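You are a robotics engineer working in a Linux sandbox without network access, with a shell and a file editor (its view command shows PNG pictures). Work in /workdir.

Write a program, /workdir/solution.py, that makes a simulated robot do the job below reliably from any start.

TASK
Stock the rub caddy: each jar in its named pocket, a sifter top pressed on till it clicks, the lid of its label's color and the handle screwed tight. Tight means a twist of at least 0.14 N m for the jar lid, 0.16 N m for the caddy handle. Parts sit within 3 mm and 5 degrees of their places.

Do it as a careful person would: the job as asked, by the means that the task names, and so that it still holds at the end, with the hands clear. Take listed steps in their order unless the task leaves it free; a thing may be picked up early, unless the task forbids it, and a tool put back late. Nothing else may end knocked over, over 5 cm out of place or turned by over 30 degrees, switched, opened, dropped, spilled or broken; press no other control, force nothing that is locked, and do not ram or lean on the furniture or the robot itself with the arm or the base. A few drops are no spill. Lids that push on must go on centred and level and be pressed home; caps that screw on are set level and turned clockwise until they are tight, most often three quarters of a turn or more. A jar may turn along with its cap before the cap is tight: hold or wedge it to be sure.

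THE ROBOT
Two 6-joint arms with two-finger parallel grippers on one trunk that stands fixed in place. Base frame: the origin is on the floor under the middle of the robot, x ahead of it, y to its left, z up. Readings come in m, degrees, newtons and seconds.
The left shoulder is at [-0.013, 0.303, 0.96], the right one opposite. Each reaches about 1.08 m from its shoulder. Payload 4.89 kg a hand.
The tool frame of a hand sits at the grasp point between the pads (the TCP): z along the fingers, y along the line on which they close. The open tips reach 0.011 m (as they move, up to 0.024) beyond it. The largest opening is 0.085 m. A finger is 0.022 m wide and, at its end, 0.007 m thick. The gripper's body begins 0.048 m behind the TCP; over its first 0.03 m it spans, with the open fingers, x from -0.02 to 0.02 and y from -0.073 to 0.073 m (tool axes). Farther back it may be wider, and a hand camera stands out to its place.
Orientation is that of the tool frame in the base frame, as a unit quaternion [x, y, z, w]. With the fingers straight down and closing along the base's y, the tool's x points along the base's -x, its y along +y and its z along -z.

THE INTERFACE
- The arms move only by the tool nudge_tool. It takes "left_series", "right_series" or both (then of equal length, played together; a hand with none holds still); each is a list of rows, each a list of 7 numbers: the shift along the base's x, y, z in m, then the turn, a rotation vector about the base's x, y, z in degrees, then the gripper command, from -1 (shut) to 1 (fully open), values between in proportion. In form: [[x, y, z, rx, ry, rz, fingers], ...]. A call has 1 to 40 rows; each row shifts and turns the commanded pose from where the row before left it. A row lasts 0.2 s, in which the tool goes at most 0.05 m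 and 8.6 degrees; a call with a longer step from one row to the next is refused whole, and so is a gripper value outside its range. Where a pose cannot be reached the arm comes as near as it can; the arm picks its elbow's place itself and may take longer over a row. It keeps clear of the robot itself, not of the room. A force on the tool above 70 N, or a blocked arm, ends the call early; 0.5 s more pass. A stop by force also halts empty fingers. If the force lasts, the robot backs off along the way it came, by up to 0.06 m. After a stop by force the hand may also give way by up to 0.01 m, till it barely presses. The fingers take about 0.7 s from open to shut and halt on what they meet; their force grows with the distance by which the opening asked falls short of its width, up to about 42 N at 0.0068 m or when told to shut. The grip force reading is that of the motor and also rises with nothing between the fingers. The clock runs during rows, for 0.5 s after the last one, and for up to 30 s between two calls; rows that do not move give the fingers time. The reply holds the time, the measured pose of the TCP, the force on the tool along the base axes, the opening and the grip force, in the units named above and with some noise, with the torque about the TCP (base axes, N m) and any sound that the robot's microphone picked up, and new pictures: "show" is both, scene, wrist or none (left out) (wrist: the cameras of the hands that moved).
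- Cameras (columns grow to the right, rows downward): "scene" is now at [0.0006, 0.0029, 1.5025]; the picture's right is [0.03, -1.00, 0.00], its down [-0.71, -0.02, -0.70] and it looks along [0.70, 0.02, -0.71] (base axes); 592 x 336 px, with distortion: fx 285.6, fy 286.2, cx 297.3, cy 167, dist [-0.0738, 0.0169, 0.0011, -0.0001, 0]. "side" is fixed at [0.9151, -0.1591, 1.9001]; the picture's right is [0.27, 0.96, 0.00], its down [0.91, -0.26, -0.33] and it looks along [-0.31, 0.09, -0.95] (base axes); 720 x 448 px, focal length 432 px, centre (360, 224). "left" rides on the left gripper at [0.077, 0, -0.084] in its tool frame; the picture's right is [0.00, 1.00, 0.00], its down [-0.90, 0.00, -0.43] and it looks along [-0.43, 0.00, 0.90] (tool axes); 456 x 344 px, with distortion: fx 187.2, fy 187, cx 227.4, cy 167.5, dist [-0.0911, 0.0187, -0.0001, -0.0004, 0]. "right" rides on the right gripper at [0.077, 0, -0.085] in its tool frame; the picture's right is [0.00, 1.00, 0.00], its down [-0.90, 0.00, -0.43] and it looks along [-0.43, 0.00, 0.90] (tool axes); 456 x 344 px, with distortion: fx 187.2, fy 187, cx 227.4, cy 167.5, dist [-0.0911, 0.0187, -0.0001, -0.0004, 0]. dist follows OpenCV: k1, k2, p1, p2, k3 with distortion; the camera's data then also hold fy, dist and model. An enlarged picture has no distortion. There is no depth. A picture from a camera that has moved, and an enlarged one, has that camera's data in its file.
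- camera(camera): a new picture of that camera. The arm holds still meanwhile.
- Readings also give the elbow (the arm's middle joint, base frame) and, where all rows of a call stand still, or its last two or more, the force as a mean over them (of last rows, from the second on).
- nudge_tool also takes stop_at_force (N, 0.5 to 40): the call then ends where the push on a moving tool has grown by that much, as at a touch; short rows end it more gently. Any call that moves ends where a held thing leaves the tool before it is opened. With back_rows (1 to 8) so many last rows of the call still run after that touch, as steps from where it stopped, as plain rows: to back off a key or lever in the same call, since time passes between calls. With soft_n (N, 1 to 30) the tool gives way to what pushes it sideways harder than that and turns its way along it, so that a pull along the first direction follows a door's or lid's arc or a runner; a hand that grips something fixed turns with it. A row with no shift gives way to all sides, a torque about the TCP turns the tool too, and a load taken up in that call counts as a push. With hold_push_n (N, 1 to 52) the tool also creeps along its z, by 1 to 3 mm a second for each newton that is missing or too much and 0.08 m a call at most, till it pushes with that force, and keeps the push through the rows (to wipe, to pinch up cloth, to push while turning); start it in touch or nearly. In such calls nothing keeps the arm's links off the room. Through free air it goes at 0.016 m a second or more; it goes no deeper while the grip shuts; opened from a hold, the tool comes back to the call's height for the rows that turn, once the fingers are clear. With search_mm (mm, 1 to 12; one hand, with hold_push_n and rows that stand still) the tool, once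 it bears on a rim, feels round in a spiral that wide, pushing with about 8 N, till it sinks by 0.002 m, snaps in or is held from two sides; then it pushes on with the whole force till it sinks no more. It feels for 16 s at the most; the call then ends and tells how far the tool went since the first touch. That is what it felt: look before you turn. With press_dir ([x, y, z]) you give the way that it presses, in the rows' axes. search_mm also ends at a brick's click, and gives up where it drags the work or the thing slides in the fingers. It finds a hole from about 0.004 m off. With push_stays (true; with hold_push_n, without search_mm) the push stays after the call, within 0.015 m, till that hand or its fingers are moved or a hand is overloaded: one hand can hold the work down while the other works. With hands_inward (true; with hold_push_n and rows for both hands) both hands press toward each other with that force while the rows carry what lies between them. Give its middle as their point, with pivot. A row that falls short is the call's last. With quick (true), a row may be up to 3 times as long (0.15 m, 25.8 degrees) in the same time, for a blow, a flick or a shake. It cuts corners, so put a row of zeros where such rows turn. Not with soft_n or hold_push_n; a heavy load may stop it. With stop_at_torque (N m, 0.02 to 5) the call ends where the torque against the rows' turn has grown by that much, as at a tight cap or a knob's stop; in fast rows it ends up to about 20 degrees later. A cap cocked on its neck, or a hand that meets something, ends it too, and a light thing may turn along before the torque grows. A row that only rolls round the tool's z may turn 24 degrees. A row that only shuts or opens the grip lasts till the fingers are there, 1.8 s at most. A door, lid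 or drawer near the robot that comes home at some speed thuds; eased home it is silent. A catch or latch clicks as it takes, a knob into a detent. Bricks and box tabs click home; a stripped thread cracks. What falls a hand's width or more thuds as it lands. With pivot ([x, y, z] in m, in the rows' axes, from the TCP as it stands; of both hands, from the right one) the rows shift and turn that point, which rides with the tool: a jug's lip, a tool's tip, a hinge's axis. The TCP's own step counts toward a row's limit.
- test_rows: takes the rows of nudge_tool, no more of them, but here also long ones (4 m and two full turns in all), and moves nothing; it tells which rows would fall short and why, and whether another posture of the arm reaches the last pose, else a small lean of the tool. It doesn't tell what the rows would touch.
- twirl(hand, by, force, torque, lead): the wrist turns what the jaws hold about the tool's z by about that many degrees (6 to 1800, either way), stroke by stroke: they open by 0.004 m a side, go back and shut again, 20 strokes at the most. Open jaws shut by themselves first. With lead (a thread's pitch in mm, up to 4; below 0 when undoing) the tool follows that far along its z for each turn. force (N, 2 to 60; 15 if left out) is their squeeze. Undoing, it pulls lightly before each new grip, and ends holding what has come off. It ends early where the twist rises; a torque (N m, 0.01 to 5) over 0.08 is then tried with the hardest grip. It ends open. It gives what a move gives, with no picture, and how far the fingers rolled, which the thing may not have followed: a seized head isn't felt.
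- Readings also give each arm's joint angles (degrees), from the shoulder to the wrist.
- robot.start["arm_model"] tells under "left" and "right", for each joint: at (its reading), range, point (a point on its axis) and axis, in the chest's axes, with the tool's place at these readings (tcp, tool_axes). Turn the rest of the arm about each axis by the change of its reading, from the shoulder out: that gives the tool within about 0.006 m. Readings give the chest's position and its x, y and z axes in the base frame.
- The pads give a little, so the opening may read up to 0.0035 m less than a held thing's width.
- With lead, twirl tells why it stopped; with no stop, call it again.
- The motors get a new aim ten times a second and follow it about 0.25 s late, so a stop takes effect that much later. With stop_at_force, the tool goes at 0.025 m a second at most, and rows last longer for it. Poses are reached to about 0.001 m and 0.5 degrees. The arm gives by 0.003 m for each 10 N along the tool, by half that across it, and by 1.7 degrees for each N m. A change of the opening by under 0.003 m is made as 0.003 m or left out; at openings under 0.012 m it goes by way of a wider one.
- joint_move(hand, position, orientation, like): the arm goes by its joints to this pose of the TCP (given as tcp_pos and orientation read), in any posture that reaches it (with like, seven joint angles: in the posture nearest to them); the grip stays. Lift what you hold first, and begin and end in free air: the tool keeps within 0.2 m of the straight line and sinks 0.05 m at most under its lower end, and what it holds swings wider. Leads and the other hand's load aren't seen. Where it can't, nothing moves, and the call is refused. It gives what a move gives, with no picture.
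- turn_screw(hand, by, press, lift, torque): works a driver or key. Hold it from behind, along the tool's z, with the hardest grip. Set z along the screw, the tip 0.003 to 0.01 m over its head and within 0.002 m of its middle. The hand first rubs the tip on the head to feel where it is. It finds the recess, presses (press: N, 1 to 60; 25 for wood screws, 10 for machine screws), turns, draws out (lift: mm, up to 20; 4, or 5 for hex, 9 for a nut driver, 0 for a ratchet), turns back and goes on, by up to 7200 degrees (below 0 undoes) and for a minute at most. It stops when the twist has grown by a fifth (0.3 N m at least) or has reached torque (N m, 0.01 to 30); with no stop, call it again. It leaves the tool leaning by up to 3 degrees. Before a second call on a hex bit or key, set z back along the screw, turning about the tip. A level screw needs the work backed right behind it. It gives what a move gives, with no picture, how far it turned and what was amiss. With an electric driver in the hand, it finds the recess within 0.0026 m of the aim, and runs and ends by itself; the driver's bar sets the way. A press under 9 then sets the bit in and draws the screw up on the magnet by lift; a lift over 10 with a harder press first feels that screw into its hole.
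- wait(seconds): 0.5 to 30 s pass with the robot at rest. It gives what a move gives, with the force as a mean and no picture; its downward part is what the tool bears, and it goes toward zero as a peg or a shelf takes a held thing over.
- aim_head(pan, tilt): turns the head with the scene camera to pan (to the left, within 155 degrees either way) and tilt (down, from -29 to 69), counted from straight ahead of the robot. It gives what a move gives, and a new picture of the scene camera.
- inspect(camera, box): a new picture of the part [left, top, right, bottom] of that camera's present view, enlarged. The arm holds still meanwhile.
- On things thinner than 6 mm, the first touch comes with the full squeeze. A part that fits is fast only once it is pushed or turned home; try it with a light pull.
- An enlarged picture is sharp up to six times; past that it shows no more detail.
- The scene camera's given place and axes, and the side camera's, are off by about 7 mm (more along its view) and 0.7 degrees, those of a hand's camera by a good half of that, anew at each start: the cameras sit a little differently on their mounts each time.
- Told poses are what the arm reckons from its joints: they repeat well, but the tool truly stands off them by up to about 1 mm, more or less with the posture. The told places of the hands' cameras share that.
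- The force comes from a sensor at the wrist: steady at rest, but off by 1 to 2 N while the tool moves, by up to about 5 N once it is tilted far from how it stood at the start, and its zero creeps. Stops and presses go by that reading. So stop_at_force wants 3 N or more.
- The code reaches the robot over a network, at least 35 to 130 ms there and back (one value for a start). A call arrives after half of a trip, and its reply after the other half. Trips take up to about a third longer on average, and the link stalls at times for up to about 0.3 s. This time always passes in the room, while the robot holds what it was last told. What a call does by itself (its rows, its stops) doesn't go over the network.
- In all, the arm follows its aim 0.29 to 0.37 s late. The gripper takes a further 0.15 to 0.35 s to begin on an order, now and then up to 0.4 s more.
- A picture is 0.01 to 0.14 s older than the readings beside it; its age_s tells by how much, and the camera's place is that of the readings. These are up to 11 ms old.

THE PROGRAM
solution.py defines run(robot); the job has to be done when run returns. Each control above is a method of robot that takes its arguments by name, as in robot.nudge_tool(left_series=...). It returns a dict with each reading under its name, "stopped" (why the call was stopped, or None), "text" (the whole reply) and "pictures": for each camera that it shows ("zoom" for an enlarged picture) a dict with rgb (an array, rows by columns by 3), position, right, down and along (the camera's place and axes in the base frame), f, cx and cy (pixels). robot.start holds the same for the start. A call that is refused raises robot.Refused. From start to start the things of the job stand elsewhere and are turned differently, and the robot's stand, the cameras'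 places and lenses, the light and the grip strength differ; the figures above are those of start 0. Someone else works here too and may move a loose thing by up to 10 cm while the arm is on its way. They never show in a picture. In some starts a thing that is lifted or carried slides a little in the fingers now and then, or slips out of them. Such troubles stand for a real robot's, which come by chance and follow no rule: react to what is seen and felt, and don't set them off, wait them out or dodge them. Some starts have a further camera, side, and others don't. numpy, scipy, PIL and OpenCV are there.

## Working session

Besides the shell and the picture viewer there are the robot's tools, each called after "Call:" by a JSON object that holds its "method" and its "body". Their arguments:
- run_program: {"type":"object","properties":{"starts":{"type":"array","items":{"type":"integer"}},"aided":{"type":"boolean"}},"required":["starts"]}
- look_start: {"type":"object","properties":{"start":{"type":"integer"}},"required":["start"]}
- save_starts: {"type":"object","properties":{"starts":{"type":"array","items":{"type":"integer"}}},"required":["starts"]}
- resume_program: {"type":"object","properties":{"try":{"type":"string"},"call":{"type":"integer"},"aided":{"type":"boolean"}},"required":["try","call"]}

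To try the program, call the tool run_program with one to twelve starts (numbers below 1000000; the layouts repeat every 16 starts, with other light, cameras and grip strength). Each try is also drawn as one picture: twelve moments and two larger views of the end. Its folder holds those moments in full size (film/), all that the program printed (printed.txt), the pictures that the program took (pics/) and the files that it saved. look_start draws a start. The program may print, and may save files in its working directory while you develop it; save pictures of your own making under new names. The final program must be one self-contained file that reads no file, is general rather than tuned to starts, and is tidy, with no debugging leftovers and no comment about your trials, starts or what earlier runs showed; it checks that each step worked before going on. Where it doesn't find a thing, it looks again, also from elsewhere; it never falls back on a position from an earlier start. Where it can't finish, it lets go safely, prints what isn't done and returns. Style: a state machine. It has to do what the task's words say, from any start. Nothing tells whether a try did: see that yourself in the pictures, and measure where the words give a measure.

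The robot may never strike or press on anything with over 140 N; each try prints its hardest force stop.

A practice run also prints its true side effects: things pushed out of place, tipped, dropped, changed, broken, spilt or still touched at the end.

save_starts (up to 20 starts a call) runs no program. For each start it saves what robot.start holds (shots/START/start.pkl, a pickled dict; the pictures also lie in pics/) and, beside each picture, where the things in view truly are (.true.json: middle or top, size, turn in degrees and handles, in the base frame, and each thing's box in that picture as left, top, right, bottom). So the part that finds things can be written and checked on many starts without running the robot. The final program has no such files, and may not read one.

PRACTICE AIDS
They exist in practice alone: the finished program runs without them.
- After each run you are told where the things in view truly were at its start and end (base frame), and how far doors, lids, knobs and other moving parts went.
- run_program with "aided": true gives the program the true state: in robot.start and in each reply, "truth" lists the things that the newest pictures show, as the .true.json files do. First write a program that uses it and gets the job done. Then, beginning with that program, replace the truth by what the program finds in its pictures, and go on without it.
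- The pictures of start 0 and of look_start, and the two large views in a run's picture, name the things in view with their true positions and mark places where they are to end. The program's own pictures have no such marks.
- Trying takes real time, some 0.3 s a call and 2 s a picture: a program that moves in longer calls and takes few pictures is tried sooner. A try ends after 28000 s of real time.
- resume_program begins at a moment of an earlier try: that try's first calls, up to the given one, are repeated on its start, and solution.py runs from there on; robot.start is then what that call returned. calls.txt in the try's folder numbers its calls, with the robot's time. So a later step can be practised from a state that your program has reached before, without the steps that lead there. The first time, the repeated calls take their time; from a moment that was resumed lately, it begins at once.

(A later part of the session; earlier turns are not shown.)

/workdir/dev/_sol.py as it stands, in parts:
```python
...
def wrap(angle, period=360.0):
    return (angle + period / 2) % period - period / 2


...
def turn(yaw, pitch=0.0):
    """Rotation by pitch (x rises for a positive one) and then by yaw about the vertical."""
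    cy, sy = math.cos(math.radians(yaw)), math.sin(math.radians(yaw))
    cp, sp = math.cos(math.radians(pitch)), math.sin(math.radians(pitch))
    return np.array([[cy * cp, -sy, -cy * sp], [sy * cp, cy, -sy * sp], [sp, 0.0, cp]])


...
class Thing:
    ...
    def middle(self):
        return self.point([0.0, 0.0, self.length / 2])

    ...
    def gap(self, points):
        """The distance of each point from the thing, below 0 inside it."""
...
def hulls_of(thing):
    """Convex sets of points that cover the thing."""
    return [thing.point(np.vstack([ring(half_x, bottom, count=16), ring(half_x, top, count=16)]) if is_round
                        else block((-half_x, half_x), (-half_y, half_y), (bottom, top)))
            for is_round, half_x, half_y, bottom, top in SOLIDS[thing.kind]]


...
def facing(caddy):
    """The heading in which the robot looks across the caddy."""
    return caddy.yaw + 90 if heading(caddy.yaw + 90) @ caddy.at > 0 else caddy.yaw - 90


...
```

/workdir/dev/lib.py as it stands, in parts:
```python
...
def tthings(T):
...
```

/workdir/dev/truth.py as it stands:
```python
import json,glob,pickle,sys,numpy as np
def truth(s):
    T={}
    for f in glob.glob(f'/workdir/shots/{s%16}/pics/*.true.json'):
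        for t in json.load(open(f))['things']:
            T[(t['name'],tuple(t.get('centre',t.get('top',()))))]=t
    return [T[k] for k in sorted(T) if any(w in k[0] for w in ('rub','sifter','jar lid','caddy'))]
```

```bash
cd /workdir/runs; awk '$2>180 && $2<192' 036_start4002/trace.txt | cut -c1-200; grep -B8 -A14 "closed to 0" 036_start4002/out.txt | cut -c1-200
```

```text
 151  181.8 r fetch                  p [ 884.6 -321.2 1109.2] yaw    7.2 tilt  30.1 F [-0.7 -1.2  1.6] T [0.18 0.05 0.1 ] w 47.3 g 0  
 153  183.6 r fetch                  p [ 883.7 -321.   981.8] yaw    7.2 tilt  30.1 F [-1.1 -1.5  2.4] T [0.23 0.06 0.15] w 47.3 g 0  
 155  185.1 r fetch                  p [ 881.4 -319.2  972.2] yaw    7.2 tilt  30.1 F [-1.3 -1.9  2.4] T [0.27 0.01 0.17] w 47.3 g 0  
 156  187.2 r fetch                  p [ 881.5 -319.2  937.3] yaw    7.2 tilt  30.1 F [-1.7 -1.6  1.8] T [ 0.25 -0.06  0.13] w 47.3 g 0  
 157  188.7 r fetch                  p [ 881.6 -319.1  937.2] yaw    7.3 tilt  29.7 F [-1.5 -1.4  1.8] T [ 0.19 -0.03  0.13] w 0.0 g 29  
 158  190.2 r fetch                  p [ 881.7 -319.7  937.5] yaw    7.3 tilt  29.7 F [-1.4 -1.9  2. ] T [ 0.25 -0.03  0.17] w 47.3 g 0  
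 159  191.5 r rise<fetch             p [ 881.4 -319.7  997.4] yaw    7.3 tilt  29.7 F [-1.2 -1.5  2. ] T [ 0.25 -0.01  0.12] w 47.3 g 0  
  e023 c132 any_gone 0.1s: False
  e024 c134 measure 0.1s: jar yellow [ 661. -262.  910.] y-118 p0.0 r0 s1.00 err [-0.6 -0.3  0.5] dy 0.1 tilt 0
  e025 c141 measure_grip 0.1s: jar yellow [ 847. -108.  959.] y0 p-0.2 r0 s1.00 err [-0.8 -0.5 -0.7] dy -0.8 tilt 0 d [ 0.1 -0.2  1. ]
  e026 c143 measure_caddy 0.5s: caddy  [839. -51. 910.] y270 p0.0 r0 s0.77 err [-1.7 -0.6 -0. ] dy 0.1 tilt 0
  e027 c150 measure_seated 0.1s: jar yellow [ 847. -109.  921.] y270 p0.0 r0 s1.00 err [-0.5 -1.  -0.1] dy 0.2 tilt 0
[  177 s] the jar of pocket CHICKEN: done
  e028 c152 any_gone 0.1s: False
  e029 c154 measure 0.3s: sifter  [ 886. -319.  910.] y-29 p0.0 r-19 s1.00 err [ 1.3 -2.3 -0.5] dy 0.0 tilt 0
[  189 s] the sifter of pocket BEEF: the fingers closed to 0 mm
  e030 c162 scan 0.8s: lid blue 0.90; lid red 0.97; lid green 1.00; lid yellow 0.98; sifter  0.91; sifter  0.87; sifter  0.98; sifter  0.98; handle  1.00
  e031 c164 scan 0.7s: lid red 0.97; lid green 1.00; lid yellow 0.98; sifter  0.91; sifter  0.87; sifter  0.98; sifter  0.98; handle  1.00
  e032 c167 scan 0.8s: lid blue 0.90; lid red 0.97; lid green 1.00; lid yellow 0.98; sifter  0.91; sifter  0.87; sifter  0.98; handle  1.00
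    loose lid green [721. -50. 910.] y86 p0.0 r0 s1.00 err [-1.7 -0.1  0. ] dy 0.0 tilt 0
    loose handle  [776. 174. 926.] y86 p90.0 r0 s1.00 err [-2.  -0.9  0.9] dy 0.0 tilt 90
    loose sifter  [945. -81. 910.] y31 p0.0 r-8 s0.98 err [-0.6 -0.   0.5] dy 0.0 tilt 0
    loose lid yellow [ 600. -186.  910.] y161 p0.0 r0 s0.98 err [-1.1 -1.1  0. ] dy 0.0 tilt 0
    loose sifter  [ 820. -270.  910.] y-23 p0.0 r-21 s0.98 err [-1.2 -0.2  0.5] dy 0.0 tilt 0
    loose lid red [ 743. -260.  910.] y-46 p0.0 r0 s0.97 err [-0.6 -0.6  0. ] dy 0.0 tilt 0
    loose sifter  [608. 174. 910.] y144 p0.0 r13 s0.91 err [-0.1  0.2  0.5] dy 0.0 tilt 0
    loose lid blue [805. 233. 910.] y79 p0.0 r0 s0.90 err [-1.7  0.4  0. ] dy 0.0 tilt 0
    loose sifter  [687. 118. 910.] y68 p0.0 r6 s0.87 err [-1.5 -0.6  0.5] dy 0.0 tilt 0
  e033 c169 any_gone 0.1s: False
  e034 c171 measure 0.2s: sifter  [609. 174. 910.] y144 p0.0 r13 s0.98 err [ 0.9 -0.1  0.5] dy 0.0 tilt 0
```

Call:
{"method": "run_program", "body": {"starts": [4006,4007,4008,4009,4010], "aided": true}}

```text
start 4006: the program ran to its end; ended at 1160 s after 770 calls; force stops 0; side effects: none; picture: runs/037_start4006/film.png
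truly, at the start (base frame, m): rub caddy middle [0.974, -0.056, 0.935], turned -101.0 degrees; beef rub jar middle [0.792, -0.168, 0.958], turned -9.0 degrees; pork rub jar middle [0.855, 0.177, 0.958], turned -105.0 degrees; chicken rub jar middle [0.723, -0.363, 0.958], turned 2.0 degrees; lamb rub jar middle [0.738, 0.166, 0.958], turned -166.0 degrees; sifter top middle [0.677, 0.012, 0.915], turned -88.0 degrees; jar lid middle [0.739, 0.03, 0.92], turned 173.0 degrees; sifter top middle [0.723, -0.167, 0.914], turned 142.0 degrees; jar lid middle [0.811, 0.055, 0.92], turned -69.0 degrees; sifter top middle [0.847, -0.099, 0.914], turned 48.0 degrees; jar lid middle [0.955, -0.288, 0.92], turned 58.0 degrees; sifter top middle [0.695, -0.286, 0.914], turned 0.0 degrees; jar lid middle [0.765, -0.087, 0.92], turned -90.0 degrees; caddy handle middle [0.744, -0.23, 0.925], turned -174.0 degrees
truly, at the end (base frame, m): rub caddy middle [0.973, -0.055, 0.935], turned -102.0 degrees; beef rub jar middle [1.009, 0.076, 0.97], turned -14.0 degrees; pork rub jar middle [0.992, 0.001, 0.97], turned -104.0 degrees; chicken rub jar middle [0.968, -0.113, 0.97], turned -14.0 degrees; lamb rub jar middle [0.952, -0.188, 0.97], turned 166.0 degrees; sifter top middle [0.968, -0.113, 1.017], turned -125.0 degrees; jar lid middle [1.009, 0.076, 1.015], turned 88.0 degrees; sifter top middle [1.009, 0.076, 1.017], turned 166.0 degrees; jar lid middle [0.992, 0.001, 1.015], turned -151.0 degrees; sifter top middle [0.992, 0.001, 1.017], turned 60.0 degrees; jar lid middle [0.968, -0.113, 1.015], turned -40.0 degrees; sifter top middle [0.952, -0.188, 1.017], turned -79.0 degrees; jar lid middle [0.952, -0.188, 1.015], turned 145.0 degrees; caddy handle middle [0.98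, -0.056, 1.013], turned -166.0 degrees
truly, parts that move: cutlery drawer slides from 0 (shut) to 425 (open) mm: 0 at the start, 0 to 0 on the way, 0 at the end; corner drawer slides from 0 (shut) to 425 (open) mm: 0 at the start, 0 to 0 on the way, 0 at the end; head of the pepper mill turns from 0 (shut) to 3600 (open) degrees: 0 at the start, 0 to 0 on the way, 0 at the end; dial turns from 0 (shut) to 355 (open) degrees: 0 at the start, 0 to 0 on the way, 0 at the end
[  544 s] lid BEEF: stopped 13.1 mm above its seat
[ 1160 s] caddy is stocked
done: jjjjssssllllh

start 4007: the program ran to its end; ended at 854 s after 512 calls; force stops 0; side effects: none; picture: runs/037_start4007/film.png
truly, at the start (base frame, m): rub caddy middle [0.7, -0.508, 0.935], turned -138.0 degrees; beef rub jar middle [0.278, -0.649, 0.958], turned -43.0 degrees; pork rub jar middle [0.666, -0.379, 0.958], turned 121.0 degrees; chicken rub jar middle [0.535, -0.732, 0.958], turned 72.0 degrees; lamb rub jar middle [0.677, -0.205, 0.958], turned 80.0 degrees; sifter top middle [0.483, -0.399, 0.914], turned -47.0 degrees; jar lid middle [0.355, -0.542, 0.92], turned -25.0 degrees; sifter top middle [0.746, -0.32, 0.914], turned 147.0 degrees; jar lid middle [0.605, -0.313, 0.92], turned 58.0 degrees; sifter top middle [0.567, -0.248, 0.915], turned -145.0 degrees; jar lid middle [0.448, -0.453, 0.92], turned 48.0 degrees; sifter top middle [0.579, -0.46, 0.914], turned -123.0 degrees; jar lid middle [0.402, -0.769, 0.92], turned 172.0 degrees; caddy handle middle [0.488, -0.543, 0.925], turned -132.0 degrees; head of the pepper mill middle [0.22, -0.969, 1.053], turned to 0.0 degrees (shut 0.0, open 3600.0); empty pepper mill middle [0.22, -0.969, 0.969], turned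 -45.0 degrees
truly, at the end (base frame, m): rub caddy middle [0.699, -0.506, 0.935], turned -138.0 degrees; beef rub jar middle [0.804, -0.422, 0.97], turned -51.0 degrees; pork rub jar middle [0.747, -0.473, 0.97], turned 40.0 degrees; chicken rub jar middle [0.66, -0.55, 0.97], turned 40.0 degrees; lamb rub jar middle [0.602, -0.601, 0.97], turned 39.0 degrees; sifter top middle [0.747, -0.473, 1.017], turned -102.0 degrees; jar lid middle [0.804, -0.422, 1.015], turned -95.0 degrees; sifter top middle [0.602, -0.601, 1.017], turned 84.0 degrees; jar lid middle [0.747, -0.473, 1.015], turned -93.0 degrees; sifter top middle [0.804, -0.422, 1.017], turned 146.0 degrees; jar lid middle [0.66, -0.55, 1.015], turned -93.0 degrees; sifter top middle [0.66, -0.55, 1.017], turned -166.0 degrees; jar lid middle [0.602, -0.601, 1.015], turned 78.0 degrees; caddy handle middle [0.703, -0.511, 1.013], turned 132.0 degrees; head of the pepper mill middle [0.22, -0.969, 1.053], turned to 0.0 degrees (shut 0.0, open 3600.0)
truly, parts that move: head of the pepper mill turns from 0 (shut) to 3600 (open) degrees: 0 at the start, 0 to 0 on the way, 0 at the end; cutlery drawer slides from 0 (shut) to 425 (open) mm: 0 at the start, 0 to 0 on the way, 0 at the end; dial turns from 0 (shut) to 355 (open) degrees: 0 at the start, 0 to 0 on the way, 0 at the end; corner drawer slides from 0 (shut) to 425 (open) mm: 0 at the start, 0 to 0 on the way, 0 at the end
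[  854 s] caddy is stocked
done: jjjjssssllllh

start 4008: the program ran to its end; ended at 863 s after 512 calls; force stops 0; side effects: none; picture: runs/037_start4008/film.png
truly, at the start (base frame, m): rub caddy middle [0.618, 0.615, 0.935], turned -46.0 degrees; beef rub jar middle [0.832, 0.426, 0.958], turned -48.0 degrees; pork rub jar middle [0.483, 0.813, 0.958], turned -6.0 degrees; chicken rub jar middle [0.714, 0.228, 0.958], turned -19.0 degrees; lamb rub jar middle [0.216, 0.615, 0.958], turned 16.0 degrees; sifter top middle [0.29, 0.65, 0.914], turned -17.0 degrees; jar lid middle [0.355, 0.729, 0.92], turned -48.0 degrees; sifter top middle [0.427, 0.557, 0.914], turned -6.0 degrees; jar lid middle [0.505, 0.37, 0.92], turned 17.0 degrees; sifter top middle [0.672, 0.392, 0.914], turned 156.0 degrees; jar lid middle [0.621, 0.251, 0.92], turned 23.0 degrees; sifter top middle [0.418, 0.663, 0.914], turned 79.0 degrees; jar lid middle [0.363, 0.517, 0.92], turned -9.0 degrees; caddy handle middle [0.524, 0.466, 0.925], turned -47.0 degrees; lid middle [0.495, 1.061, 1.137], turned -35.0 degrees; bottle of vinegar middle [0.495, 1.061, 1.026], turned -35.0 degrees
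truly, at the end (base frame, m): rub caddy middle [0.618, 0.616, 0.935], turned -46.0 degrees; beef rub jar middle [0.529, 0.719, 0.97], turned -48.0 degrees; pork rub jar middle [0.583, 0.663, 0.97], turned -49.0 degrees; chicken rub jar middle [0.663, 0.579, 0.97], turned 41.0 degrees; lamb rub jar middle [0.716, 0.523, 0.97], turned 131.0 degrees; sifter top middle [0.716, 0.523, 1.017], turned -65.0 degrees; jar lid middle [0.529, 0.719, 1.015], turned -145.0 degrees; sifter top middle [0.529, 0.719, 1.017], turned 33.0 degrees; jar lid middle [0.583, 0.663, 1.015], turned -29.0 degrees; sifter top middle [0.663, 0.579, 1.017], turned -155.0 degrees; jar lid middle [0.663, 0.579, 1.015], turned -7.0 degrees; sifter top middle [0.583, 0.663, 1.017], turned 85.0 degrees; jar lid middle [0.716, 0.523, 1.015], turned -23.0 degrees; caddy handle middle [0.623, 0.621, 1.013], turned -133.0 degrees
truly, parts that move: cutlery drawer slides from 0 (shut) to 425 (open) mm: 0 at the start, 0 to 0 on the way, 0 at the end; head of the pepper mill turns from 0 (shut) to 3600 (open) degrees: 0 at the start, 0 to 0 on the way, 0 at the end; corner drawer slides from 0 (shut) to 425 (open) mm: 0 at the start, 0 to 0 on the way, 0 at the end; dial turns from 0 (shut) to 355 (open) degrees: 0 at the start, 0 to 0 on the way, 0 at the end
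[  152 s] sifter BEEF: part is not where it was
[  223 s] sifter CHICKEN: something has been moved
[  646 s] handle: stopped 13.2 mm above its seat
[  653 s] handle: stopped 12.9 mm above its seat
[  863 s] caddy is stocked
done: jjjjssssllllh

start 4009: the program ran to its end; ended at 890 s after 516 calls; force stops 0; side effects: none; picture: runs/037_start4009/film.png
truly, at the start (base frame, m): rub caddy middle [0.673, 0.619, 0.935], turned 133.0 degrees; beef rub jar middle [0.647, 0.45, 0.958], turned -108.0 degrees; pork rub jar middle [0.456, 0.642, 0.958], turned -61.0 degrees; chicken rub jar middle [0.502, 0.575, 0.958], turned 23.0 degrees; lamb rub jar middle [0.24, 0.702, 0.958], turned 36.0 degrees; sifter top middle [0.373, 0.713, 0.914], turned -117.0 degrees; jar lid middle [0.604, 0.325, 0.92], turned 82.0 degrees; sifter top middle [0.448, 0.465, 0.914], turned -52.0 degrees; jar lid middle [0.337, 0.587, 0.92], turned 120.0 degrees; sifter top middle [0.725, 0.258, 0.914], turned 71.0 degrees; jar lid middle [0.563, 0.415, 0.92], turned -93.0 degrees; sifter top middle [0.865, 0.458, 0.914], turned -68.0 degrees; jar lid middle [0.421, 0.545, 0.92], turned -40.0 degrees; caddy handle middle [0.549, 0.51, 0.925], turned -175.0 degrees
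truly, at the end (base frame, m): rub caddy middle [0.674, 0.619, 0.935], turned 132.0 degrees; beef rub jar middle [0.76, 0.515, 0.97], turned -50.0 degrees; pork rub jar middle [0.708, 0.572, 0.97], turned -50.0 degrees; chicken rub jar middle [0.63, 0.657, 0.97], turned 40.0 degrees; lamb rub jar middle [0.578, 0.714, 0.97], turned 40.0 degrees; sifter top middle [0.76, 0.515, 1.017], turned -124.0 degrees; jar lid middle [0.76, 0.515, 1.015], turned 50.0 degrees; sifter top middle [0.63, 0.657, 1.017], turned -13.0 degrees; jar lid middle [0.708, 0.572, 1.015], turned -14.0 degrees; sifter top middle [0.708, 0.572, 1.017], turned 131.0 degrees; jar lid middle [0.63, 0.657, 1.015], turned -137.0 degrees; sifter top middle [0.578, 0.714, 1.017], turned -37.0 degrees; jar lid middle [0.578, 0.714, 1.015], turned -114.0 degrees; caddy handle middle [0.669, 0.615, 1.013], turned -117.0 degrees
truly, parts that move: cutlery drawer slides from 0 (shut) to 425 (open) mm: 0 at the start, 0 to 0 on the way, 0 at the end; head of the pepper mill turns from 0 (shut) to 3600 (open) degrees: 0 at the start, 0 to 0 on the way, 0 at the end; dial turns from 0 (shut) to 355 (open) degrees: 0 at the start, 0 to 0 on the way, 0 at the end; corner drawer slides from 0 (shut) to 425 (open) mm: 0 at the start, 0 to 0 on the way, 0 at the end
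[  257 s] sifter LAMB: stopped 6.0 mm above its seat
[  454 s] lid BEEF: part is not where it was
[  890 s] caddy is stocked
done: jjjjssssllllh

start 4010: the program ran to its end; ended at 919 s after 535 calls; force stops 0; side effects: none; picture: runs/037_start4010/film.png
truly, at the start (base frame, m): rub caddy middle [0.871, -0.09, 0.935], turned -84.0 degrees; beef rub jar middle [0.799, -0.393, 0.958], turned -60.0 degrees; pork rub jar middle [0.896, 0.146, 0.958], turned 75.0 degrees; chicken rub jar middle [0.744, -0.318, 0.958], turned 82.0 degrees; lamb rub jar middle [0.64, 0.155, 0.958], turned 49.0 degrees; sifter top middle [0.74, 0.103, 0.914], turned -132.0 degrees; jar lid middle [0.625, -0.089, 0.92], turned -85.0 degrees; sifter top middle [0.755, -0.041, 0.914], turned 32.0 degrees; jar lid middle [0.812, 0.156, 0.92], turned 71.0 degrees; sifter top middle [0.599, -0.307, 0.914], turned -53.0 degrees; jar lid middle [0.62, -0.189, 0.92], turned 105.0 degrees; sifter top middle [0.761, -0.192, 0.914], turned -86.0 degrees; jar lid middle [0.75, -0.106, 0.92], turned 95.0 degrees; caddy handle middle [0.648, -0.427, 0.925], turned 112.0 degrees; head of the pepper mill middle [0.84, -0.68, 1.053], turned to 0.0 degrees (shut 0.0, open 3600.0)
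truly, at the end (base frame, m): rub caddy middle [0.87, -0.089, 0.935], turned -84.0 degrees; beef rub jar middle [0.864, 0.046, 0.97], turned -87.0 degrees; pork rub jar middle [0.872, -0.031, 0.97], turned 93.0 degrees; chicken rub jar middle [0.883, -0.146, 0.97], turned 93.0 degrees; lamb rub jar middle [0.891, -0.223, 0.97], turned 4.0 degrees; sifter top middle [0.872, -0.031, 1.017], turned -169.0 degrees; jar lid middle [0.864, 0.046, 1.015], turned -134.0 degrees; sifter top middle [0.864, 0.046, 1.017], turned 12.0 degrees; jar lid middle [0.872, -0.031, 1.015], turned -59.0 degrees; sifter top middle [0.891, -0.223, 1.017], turned -67.0 degrees; jar lid middle [0.883, -0.146, 1.015], turned -4.0 degrees; sifter top middle [0.883, -0.146, 1.017], turned -73.0 degrees; jar lid middle [0.891, -0.223, 1.015], turned -15.0 degrees; caddy handle middle [0.877, -0.089, 1.013], turned -167.0 degrees
truly, parts that move: head of the pepper mill turns from 0 (shut) to 3600 (open) degrees: 0 at the start, 0 to 0 on the way, 0 at the end; corner drawer slides from 0 (shut) to 425 (open) mm: 0 at the start, 0 to 0 on the way, 0 at the end; cutlery drawer slides from 0 (shut) to 425 (open) mm: 0 at the start, 0 to 0 on the way, 0 at the end; dial turns from 0 (shut) to 355 (open) degrees: 0 at the start, 0 to 0 on the way, 0 at the end
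[  231 s] sifter CHICKEN: part is not where it was
[  919 s] caddy is stocked
done: jjjjssssllllh
```

```bash
cd /workdir/dev; cat t12.py; for i in 13 14 15 16 17 18 19 20 21; do echo "== t$i"; head -5 t$i.py | cut -c1-160; done; cat h_drop2.py
```

```text
from rp import *
from truth import truth
class R: start=pickle.load(open('/workdir/shots/0/start.pkl','rb'))
def mkjob(n):
    T=tthings(truth(n)); j=Job(R); j.caddy=[t for t in T if t.kind=='caddy'][0]; j.caddy.at[2]=COUNTER; j.loose=[t for t in T if t.kind!='caddy']
    for t,c in zip([t for t in j.loose if t.kind=='lid'],COLOURS): t.colour=c
    j.area=footprint([j.caddy]+j.loose)
    j.hand=j.hands['left']; j.say=lambda t:print('   ',t); return j
def play(j):
    o=[]; t0=time.time()
    for k in range(30):
        s=j.choose()
        if s==j.finish: break
        if s==j.survey: continue
        if s==j.push: p=j.plan; d=p.end.at-p.start.at; d*=1-.004/np.linalg.norm(d); j.part.at=j.part.at+d; j.step.setbacks+=1; o.append("PUSH%.0f"%(np.linalg.norm(d)*1e3)); continue
        p=j.plan; j.hand=j.hands[p.side]; j.loose.remove(j.part)
        o.append('%s%s%s%d:%.1f'%('' if p.seats else 'MOVE-',j.part.kind[0].upper(),p.side[0],p.grip.lean,p.cost))
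        if p.seats: j.step.done=True
        else: j.loose.append(p.goal); j.step.setbacks+=.5*(j.part.kind!="handle")
    return '%.0fs '%(time.time()-t0)+' '.join(o)
if __name__=='__main__':
    for n in map(int,sys.argv[1:]): print(n,play(mkjob(n)))
== t13
from t12 import *
j=mkjob(0); h=[t for t in j.loose if t.kind=='sifter' and t.at[0]>.98][0]; h.at=np.array([.994,-.016,.91]); 
for name,ob in (('empty',j.obstacles(h)),('jars',[j.caddy]+[j.seat(o) for o in j.steps if o.kind=='jar'])):
 for side in SIDES:
  print(name,side)
== t14
from rp import *
import sys
ims=[];lab=[]
for run in sorted(os.path.basename(p) for p in glob.glob('/workdir/runs/02[2-9]_*')):
  for d in evs(run,'measure_grip'):
== t15
from rp import *
ims=[]
for n in (69,71,78):
    d=ev('024_start326',n); h,held,grip=d['args']; d['views']=d['views'][-1:]; g=redo(d); v=d['views'][-1]
    t=replace(held,at=h.point(g.offset),pitch=h.pose.tilt-g.lean)
== t16
from rp import *
import sys
D=[];M=[]
for run in sorted(os.path.basename(p) for p in glob.glob('/workdir/runs/02[2-4]_*')):
  for d in evs(run,'measure_grip'):
== t17
from rp import *
ims=[];lab=[]
for run in ('028_start337',):
  for d in evs(run):
    if d['name'] in('measure','measure_grip') and d['args'][1].kind=='lid' and len(ims)<6:
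== t18
from rp import *
import json
d=ev('030_start2008',9); mount=d['mounts']['left']; h=d['args'][0]; p0=d['pics'][-1][1]; at0,A0=h.measured()
C0=np.column_stack([p0[k] for k in('right','down','along')])
print(d['args'][1],d['args'][2],h.pose)
== t19
from rp import *
import pickle,collections
out=[]; seen=collections.Counter()
for run in('028_start336','028_start337','028_start339','028_start341'):
    for f in sorted(glob.glob(f'/workdir/runs/{run}/e*.pkl')):
== t20
from rp import *
import pickle,collections
F=pickle.load(open('fallen.pkl','rb')); ims=[];lab=[]
for run,n,i,name,t,key in F:
    d=ev(run,n); v=d['views'][i]; c=np.array(t['centre']); t0=time.time()
== t21
from rp import *
import collections
res=collections.defaultdict(list); ims=[];lab=[]
for run in sorted(glob.glob('/workdir/runs/02[2456]_*')):
    run=os.path.basename(run)
    DROP=('sifter','lid','handle'); STOP=None
    rng=np.random.default_rng(int(abs(robot.start['left_tcp_pos'][0])*1e4)+int(robot.start['pictures']['left']['rgb'].sum())%1000); hit=set(); carry=job.carry; nudge=spy.__getattr__('nudge_tool'); fetch=job.fetch
    def dropping(pose):
        if job.step not in hit and job.plan.seats and job.part.kind in DROP:
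            hit.add(job.step); h=job.hand
            def once(**k):
                rows=[list(r) for r in k[h.side+'_series']]; n=int(len(rows)*rng.uniform(0,.85)**1.5); print('[drop] %s %s after %d of %d rows'%(job.part.kind,job.part.colour,n,len(rows)))
                for r in rows[n:n+3]: r[6]=2*(job.grip.width+.012)/.085-1
                del spy.nudge_tool; return nudge(**{h.side+'_series':rows})
            spy.nudge_tool=once
        return carry(pose)
    job.carry=dropping
    def fetching():
        if job.step.kind==STOP: raise Over
        return fetch()
    job.fetch=fetching
```

```bash
cd /workdir/dev; cat truth.py | head -30; cat > t25.py <<'E'
from rp import *
from truth import truth
# layout statistics in the caddy's frame
import collections
for n in range(16):
    T=tthings(truth(n)); c=[t for t in T if t.kind=='caddy'][0]; R=turn(facing(c)); P=[t for t in T if t.kind!='caddy']
    L=np.array([(t.middle-c.at)@R for t in P])[:,:2]
    g=min(a.gap(np.vstack(hulls_of(b))).min() for a in T for b in T if a is not b)
    print(n,c.at[:2].round(2),round(wrap(facing(c))),'ahead %.2f..%.2f left %.2f..%.2f mingap %.3f'%(L[:,0].min(),L[:,0].max(),L[:,1].min(),L[:,1].max(),g), 'xmin %.2f'%min(t.middle[0] for t in P))
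E
python t25.py
```

```text
import json,glob,pickle,sys,numpy as np
def truth(s):
    T={}
    for f in glob.glob(f'/workdir/shots/{s%16}/pics/*.true.json'):
        for t in json.load(open(f))['things']:
            T[(t['name'],tuple(t.get('centre',t.get('top',()))))]=t
    return [T[k] for k in sorted(T) if any(w in k[0] for w in ('rub','sifter','jar lid','caddy'))]
0 [ 0.89 -0.1 ] 0 ahead -0.27..0.10 left -0.24..0.23 mingap 0.012 xmin 0.62
1 [0.58 0.59] 45 ahead -0.26..0.11 left -0.38..0.32 mingap 0.026 xmin 0.22
2 [ 0.84 -0.05] 0 ahead -0.24..0.10 left -0.27..0.28 mingap 0.011 xmin 0.60
3 [ 0.93 -0.06] 4 ahead -0.29..-0.03 left -0.40..0.23 mingap 0.028 xmin 0.66
4 [ 0.91 -0.09] 0 ahead -0.27..-0.02 left -0.34..0.23 mingap 0.010 xmin 0.64
5 [ 0.84 -0.05] 0 ahead -0.25..0.10 left -0.38..0.30 mingap 0.021 xmin 0.59
6 [ 0.97 -0.06] -11 ahead -0.30..0.03 left -0.35..0.21 mingap 0.015 xmin 0.68
7 [ 0.7  -0.51] -48 ahead -0.28..0.06 left -0.41..0.19 mingap 0.025 xmin 0.28
8 [0.62 0.62] 44 ahead -0.29..0.04 left -0.35..0.28 mingap 0.025 xmin 0.22
9 [0.67 0.62] 43 ahead -0.27..0.03 left -0.30..0.36 mingap 0.026 xmin 0.24
10 [ 0.87 -0.09] 6 ahead -0.29..0.05 left -0.31..0.27 mingap 0.025 xmin 0.60
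11 [ 0.94 -0.18] -3 ahead -0.27..-0.05 left -0.31..0.36 mingap 0.030 xmin 0.66
12 [ 0.92 -0.15] -1 ahead -0.32..-0.07 left -0.36..0.24 mingap 0.030 xmin 0.60
13 [ 0.87 -0.17] 9 ahead -0.31..0.11 left -0.32..0.30 mingap 0.035 xmin 0.58
14 [ 0.67 -0.58] -37 ahead -0.34..-0.10 left -0.43..0.28 mingap 0.030 xmin 0.20
15 [ 0.93 -0.05] 14 ahead -0.34..-0.11 left -0.38..0.34 mingap 0.031 xmin 0.62
```

Call:
{"method": "run_program", "body": {"starts": [4011,4012,4013,4014,4015], "aided": true}}

```text
start 4011: the program ran to its end; ended at 941 s after 603 calls; force stops 0; side effects: none; picture: runs/038_start4011/film.png
truly, at the start (base frame, m): rub caddy middle [0.935, -0.184, 0.935], turned 87.0 degrees; beef rub jar middle [0.665, -0.311, 0.958], turned -169.0 degrees; pork rub jar middle [0.806, 0.103, 0.958], turned -67.0 degrees; chicken rub jar middle [0.787, -0.12, 0.958], turned -160.0 degrees; lamb rub jar middle [0.678, 0.133, 0.958], turned 39.0 degrees; sifter top middle [0.902, 0.084, 0.914], turned 173.0 degrees; jar lid middle [0.66, -0.217, 0.92], turned -82.0 degrees; sifter top middle [0.818, 0.004, 0.914], turned 125.0 degrees; jar lid middle [0.714, 0.052, 0.92], turned -8.0 degrees; sifter top middle [0.848, 0.186, 0.914], turned -3.0 degrees; jar lid middle [0.851, -0.49, 0.92], turned -162.0 degrees; sifter top middle [0.816, -0.29, 0.914], turned -4.0 degrees; jar lid middle [0.681, -0.043, 0.92], turned 102.0 degrees; caddy handle middle [0.671, -0.145, 0.925], turned -34.0 degrees
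truly, at the end (base frame, m): rub caddy middle [0.939, -0.184, 0.935], turned 87.0 degrees; beef rub jar middle [0.925, -0.318, 0.97], turned 175.0 degrees; pork rub jar middle [0.929, -0.242, 0.97], turned -95.0 degrees; chicken rub jar middle [0.935, -0.126, 0.97], turned 175.0 degrees; lamb rub jar middle [0.939, -0.049, 0.97], turned -5.0 degrees; sifter top middle [0.939, -0.049, 1.017], turned 133.0 degrees; jar lid middle [0.925, -0.318, 1.015], turned 169.0 degrees; sifter top middle [0.925, -0.318, 1.017], turned 91.0 degrees; jar lid middle [0.929, -0.242, 1.015], turned -137.0 degrees; sifter top middle [0.935, -0.126, 1.017], turned -47.0 degrees; jar lid middle [0.935, -0.126, 1.015], turned 106.0 degrees; sifter top middle [0.929, -0.242, 1.017], turned -21.0 degrees; jar lid middle [0.939, -0.049, 1.015], turned -22.0 degrees; caddy handle middle [0.932, -0.184, 1.013], turned -176.0 degrees
truly, parts that move: dial turns from 0 (shut) to 355 (open) degrees: 0 at the start, 0 to 0 on the way, 0 at the end; corner drawer slides from 0 (shut) to 425 (open) mm: 0 at the start, 0 to 0 on the way, 0 at the end; head of the pepper mill turns from 0 (shut) to 3600 (open) degrees: 0 at the start, 0 to 0 on the way, 0 at the end; cutlery drawer slides from 0 (shut) to 425 (open) mm: 0 at the start, 0 to 0 on the way, 0 at the end
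[  941 s] caddy is stocked
done: jjjjssssllllh

start 4012: the program ran to its end; ended at 907 s after 580 calls; force stops 0; side effects: none; picture: runs/038_start4012/film.png
truly, at the start (base frame, m): rub caddy middle [0.921, -0.149, 0.935], turned 89.0 degrees; beef rub jar middle [0.783, -0.509, 0.958], turned -96.0 degrees; pork rub jar middle [0.786, -0.114, 0.958], turned -142.0 degrees; chicken rub jar middle [0.67, -0.238, 0.958], turned -164.0 degrees; lamb rub jar middle [0.74, 0.098, 0.958], turned -163.0 degrees; sifter top middle [0.769, -0.2, 0.914], turned 34.0 degrees; jar lid middle [0.599, -0.172, 0.92], turned 97.0 degrees; sifter top middle [0.709, -0.139, 0.914], turned 8.0 degrees; jar lid middle [0.622, 0.009, 0.92], turned 11.0 degrees; sifter top middle [0.843, -0.379, 0.914], turned 77.0 degrees; jar lid middle [0.792, -0.273, 0.92], turned -74.0 degrees; sifter top middle [0.809, 0.015, 0.914], turned 173.0 degrees; jar lid middle [0.607, -0.063, 0.92], turned -111.0 degrees; caddy handle middle [0.677, -0.411, 0.925], turned 118.0 degrees
truly, at the end (base frame, m): rub caddy middle [0.92, -0.148, 0.935], turned 87.0 degrees; beef rub jar middle [0.907, -0.283, 0.97], turned -95.0 degrees; pork rub jar middle [0.91, -0.206, 0.97], turned 175.0 degrees; chicken rub jar middle [0.916, -0.09, 0.97], turned 175.0 degrees; lamb rub jar middle [0.92, -0.013, 0.97], turned 175.0 degrees; sifter top middle [0.91, -0.206, 1.017], turned 14.0 degrees; jar lid middle [0.907, -0.283, 1.015], turned -25.0 degrees; sifter top middle [0.916, -0.09, 1.017], turned -23.0 degrees; jar lid middle [0.91, -0.206, 1.015], turned -120.0 degrees; sifter top middle [0.92, -0.013, 1.017], turned 66.0 degrees; jar lid middle [0.916, -0.09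, 1.015], turned 177.0 degrees; sifter top middle [0.907, -0.283, 1.017], turned 138.0 degrees; jar lid middle [0.92, -0.013, 1.015], turned 118.0 degrees; caddy handle middle [0.913, -0.148, 1.013], turned -173.0 degrees
truly, parts that move: dial turns from 0 (shut) to 355 (open) degrees: 0 at the start, 0 to 0 on the way, 0 at the end; corner drawer slides from 0 (shut) to 425 (open) mm: 0 at the start, 0 to 0 on the way, 0 at the end; head of the pepper mill turns from 0 (shut) to 3600 (open) degrees: 0 at the start, 0 to 0 on the way, 0 at the end; cutlery drawer slides from 0 (shut) to 425 (open) mm: 0 at the start, 0 to 0 on the way, 0 at the end
[  657 s] handle: stopped 14.8 mm above its seat
[  664 s] handle: stopped 14.9 mm above its seat
[  672 s] handle: stopped 15.0 mm above its seat
[  679 s] handle: stopped 15.1 mm above its seat
[  686 s] handle: stopped 15.1 mm above its seat
[  907 s] caddy is stocked
done: jjjjssssllllh

start 4013: the program ran to its end; ended at 1040 s after 660 calls; force stops 0; side effects: none; picture: runs/038_start4013/film.png
truly, at the start (base frame, m): rub caddy middle [0.87, -0.172, 0.935], turned -81.0 degrees; beef rub jar middle [0.795, -0.463, 0.958], turned 49.0 degrees; pork rub jar middle [0.75, 0.055, 0.958], turned 54.0 degrees; chicken rub jar middle [0.718, -0.525, 0.958], turned -77.0 degrees; lamb rub jar middle [0.607, 0.086, 0.958], turned -106.0 degrees; sifter top middle [0.701, -0.055, 0.914], turned -117.0 degrees; jar lid middle [0.69, -0.215, 0.92], turned 178.0 degrees; sifter top middle [0.938, 0.071, 0.914], turned -8.0 degrees; jar lid middle [0.618, -0.011, 0.92], turned 138.0 degrees; sifter top middle [0.742, -0.365, 0.914], turned -31.0 degrees; jar lid middle [0.583, -0.315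, 0.92], turned -130.0 degrees; sifter top middle [0.702, -0.141, 0.914], turned 52.0 degrees; jar lid middle [0.596, -0.089, 0.92], turned -30.0 degrees; caddy handle middle [0.68, -0.357, 0.925], turned 97.0 degrees
truly, at the end (base frame, m): rub caddy middle [0.871, -0.172, 0.935], turned -81.0 degrees; beef rub jar middle [0.856, -0.037, 0.97], turned 97.0 degrees; pork rub jar middle [0.868, -0.113, 0.97], turned 7.0 degrees; chicken rub jar middle [0.887, -0.228, 0.97], turned -83.0 degrees; lamb rub jar middle [0.899, -0.304, 0.97], turned -173.0 degrees; sifter top middle [0.887, -0.228, 1.017], turned -129.0 degrees; jar lid middle [0.856, -0.037, 1.015], turned 73.0 degrees; sifter top middle [0.899, -0.304, 1.017], turned -18.0 degrees; jar lid middle [0.868, -0.113, 1.015], turned 18.0 degrees; sifter top middle [0.868, -0.113, 1.017], turned -23.0 degrees; jar lid middle [0.887, -0.228, 1.015], turned 133.0 degrees; sifter top middle [0.856, -0.037, 1.017], turned 32.0 degrees; jar lid middle [0.899, -0.304, 1.015], turned -146.0 degrees; caddy handle middle [0.877, -0.171, 1.013], turned -165.0 degrees
truly, parts that move: corner drawer slides from 0 (shut) to 425 (open) mm: 0 at the start, 0 to 0 on the way, 0 at the end; dial turns from 0 (shut) to 355 (open) degrees: 0 at the start, 0 to 0 on the way, 0 at the end; head of the pepper mill turns from 0 (shut) to 3600 (open) degrees: 0 at the start, 0 to 0 on the way, 0 at the end; cutlery drawer slides from 0 (shut) to 425 (open) mm: 0 at the start, 0 to 0 on the way, 0 at the end
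[  111 s] jar LAMB: part has slipped out of fingers
[  180 s] jar LAMB: stood up
[ 1040 s] caddy is stocked
done: jjjjssssllllh

start 4014: the program ran to its end; ended at 881 s after 533 calls; force stops 0; side effects: none; picture: runs/038_start4014/film.png
truly, at the start (base frame, m): rub caddy middle [0.669, -0.582, 0.935], turned -127.0 degrees; beef rub jar middle [0.204, -0.768, 0.958], turned 101.0 degrees; pork rub jar middle [0.588, -0.425, 0.958], turned 117.0 degrees; chicken rub jar middle [0.222, -0.609, 0.958], turned 37.0 degrees; lamb rub jar middle [0.673, -0.353, 0.958], turned -119.0 degrees; sifter top middle [0.446, -0.608, 0.914], turned 117.0 degrees; jar lid middle [0.476, -0.391, 0.92], turned 168.0 degrees; sifter top middle [0.534, -0.558, 0.914], turned 150.0 degrees; jar lid middle [0.56, -0.246, 0.92], turned -151.0 degrees; sifter top middle [0.48, -0.52, 0.914], turned 138.0 degrees; jar lid middle [0.333, -0.667, 0.92], turned 161.0 degrees; sifter top middle [0.364, -0.545, 0.914], turned 109.0 degrees; jar lid middle [0.63, -0.199, 0.92], turned 102.0 degrees; caddy handle middle [0.431, -0.731, 0.925], turned -64.0 degrees
truly, at the end (base frame, m): rub caddy middle [0.669, -0.58, 0.935], turned -128.0 degrees; beef rub jar middle [0.757, -0.478, 0.97], turned 141.0 degrees; pork rub jar middle [0.71, -0.539, 0.97], turned 50.0 degrees; chicken rub jar middle [0.639, -0.631, 0.97], turned -40.0 degrees; lamb rub jar middle [0.592, -0.692, 0.97], turned -130.0 degrees; sifter top middle [0.71, -0.539, 1.017], turned 103.0 degrees; jar lid middle [0.757, -0.478, 1.015], turned 39.0 degrees; sifter top middle [0.757, -0.478, 1.017], turned 126.0 degrees; jar lid middle [0.71, -0.539, 1.015], turned 57.0 degrees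; sifter top middle [0.639, -0.631, 1.017], turned 115.0 degrees; jar lid middle [0.639, -0.631, 1.015], turned 75.0 degrees; sifter top middle [0.592, -0.692, 1.017], turned 136.0 degrees; jar lid middle [0.592, -0.692, 1.015], turned -52.0 degrees; caddy handle middle [0.674, -0.585, 1.013], turned 147.0 degrees; head of the pepper mill middle [0.184, -1.004, 1.053], turned to 0.0 degrees (shut 0.0, open 3600.0)
truly, parts that move: cutlery drawer slides from 0 (shut) to 425 (open) mm: 0 at the start, 0 to 0 on the way, 0 at the end; corner drawer slides from 0 (shut) to 425 (open) mm: 0 at the start, 0 to 0 on the way, 0 at the end; head of the pepper mill turns from 0 (shut) to 3600 (open) degrees: 0 at the start, 0 to 0 on the way, 0 at the end; dial turns from 0 (shut) to 355 (open) degrees: 0 at the start, 0 to 0 on the way, 0 at the end
[  881 s] caddy is stocked
done: jjjjssssllllh

start 4015: the program ran to its end; ended at 1140 s after 724 calls; force stops 0; side effects: none; picture: runs/038_start4015/film.png
truly, at the start (base frame, m): rub caddy middle [0.933, -0.048, 0.935], turned -76.0 degrees; beef rub jar middle [0.787, -0.229, 0.958], turned -155.0 degrees; pork rub jar middle [0.632, 0.226, 0.958], turned 139.0 degrees; chicken rub jar middle [0.794, -0.343, 0.958], turned 62.0 degrees; lamb rub jar middle [0.759, 0.042, 0.958], turned -136.0 degrees; sifter top middle [0.76, -0.05, 0.914], turned 122.0 degrees; jar lid middle [0.643, -0.049, 0.92], turned 124.0 degrees; sifter top middle [0.678, -0.288, 0.914], turned -74.0 degrees; jar lid middle [0.668, 0.111, 0.92], turned -79.0 degrees; sifter top middle [0.746, 0.123, 0.914], turned -109.0 degrees; jar lid middle [0.779, -0.474, 0.92], turned 140.0 degrees; sifter top middle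 [0.901, -0.364, 0.914], turned 44.0 degrees; jar lid middle [0.735, -0.118, 0.92], turned -89.0 degrees; caddy handle middle [0.62, -0.188, 0.919], turned -81.0 degrees
truly, at the end (base frame, m): rub caddy middle [0.932, -0.048, 0.935], turned -77.0 degrees; beef rub jar middle [0.909, 0.085, 0.97], turned -79.0 degrees; pork rub jar middle [0.926, 0.01, 0.97], turned 101.0 degrees; chicken rub jar middle [0.952, -0.103, 0.97], turned 101.0 degrees; lamb rub jar middle [0.969, -0.178, 0.97], turned -169.0 degrees; sifter top middle [0.969, -0.178, 1.017], turned 100.0 degrees; jar lid middle [0.909, 0.085, 1.015], turned 68.0 degrees; sifter top middle [0.926, 0.01, 1.017], turned -78.0 degrees; jar lid middle [0.926, 0.01, 1.015], turned 163.0 degrees; sifter top middle [0.952, -0.103, 1.017], turned -134.0 degrees; jar lid middle [0.952, -0.103, 1.015], turned 63.0 degrees; sifter top middle [0.909, 0.085, 1.017], turned 51.0 degrees; jar lid middle [0.969, -0.178, 1.015], turned 166.0 degrees; caddy handle middle [0.939, -0.047, 1.013], turned -179.0 degrees
truly, parts that move: cutlery drawer slides from 0 (shut) to 425 (open) mm: 0 at the start, 0 to 0 on the way, 0 at the end; corner drawer slides from 0 (shut) to 425 (open) mm: 0 at the start, 0 to 0 on the way, 0 at the end; dial turns from 0 (shut) to 355 (open) degrees: 0 at the start, 0 to 0 on the way, 0 at the end; head of the pepper mill turns from 0 (shut) to 3600 (open) degrees: 0 at the start, 0 to 0 on the way, 0 at the end
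[ 1140 s] caddy is stocked
done: jjjjssssllllh
```

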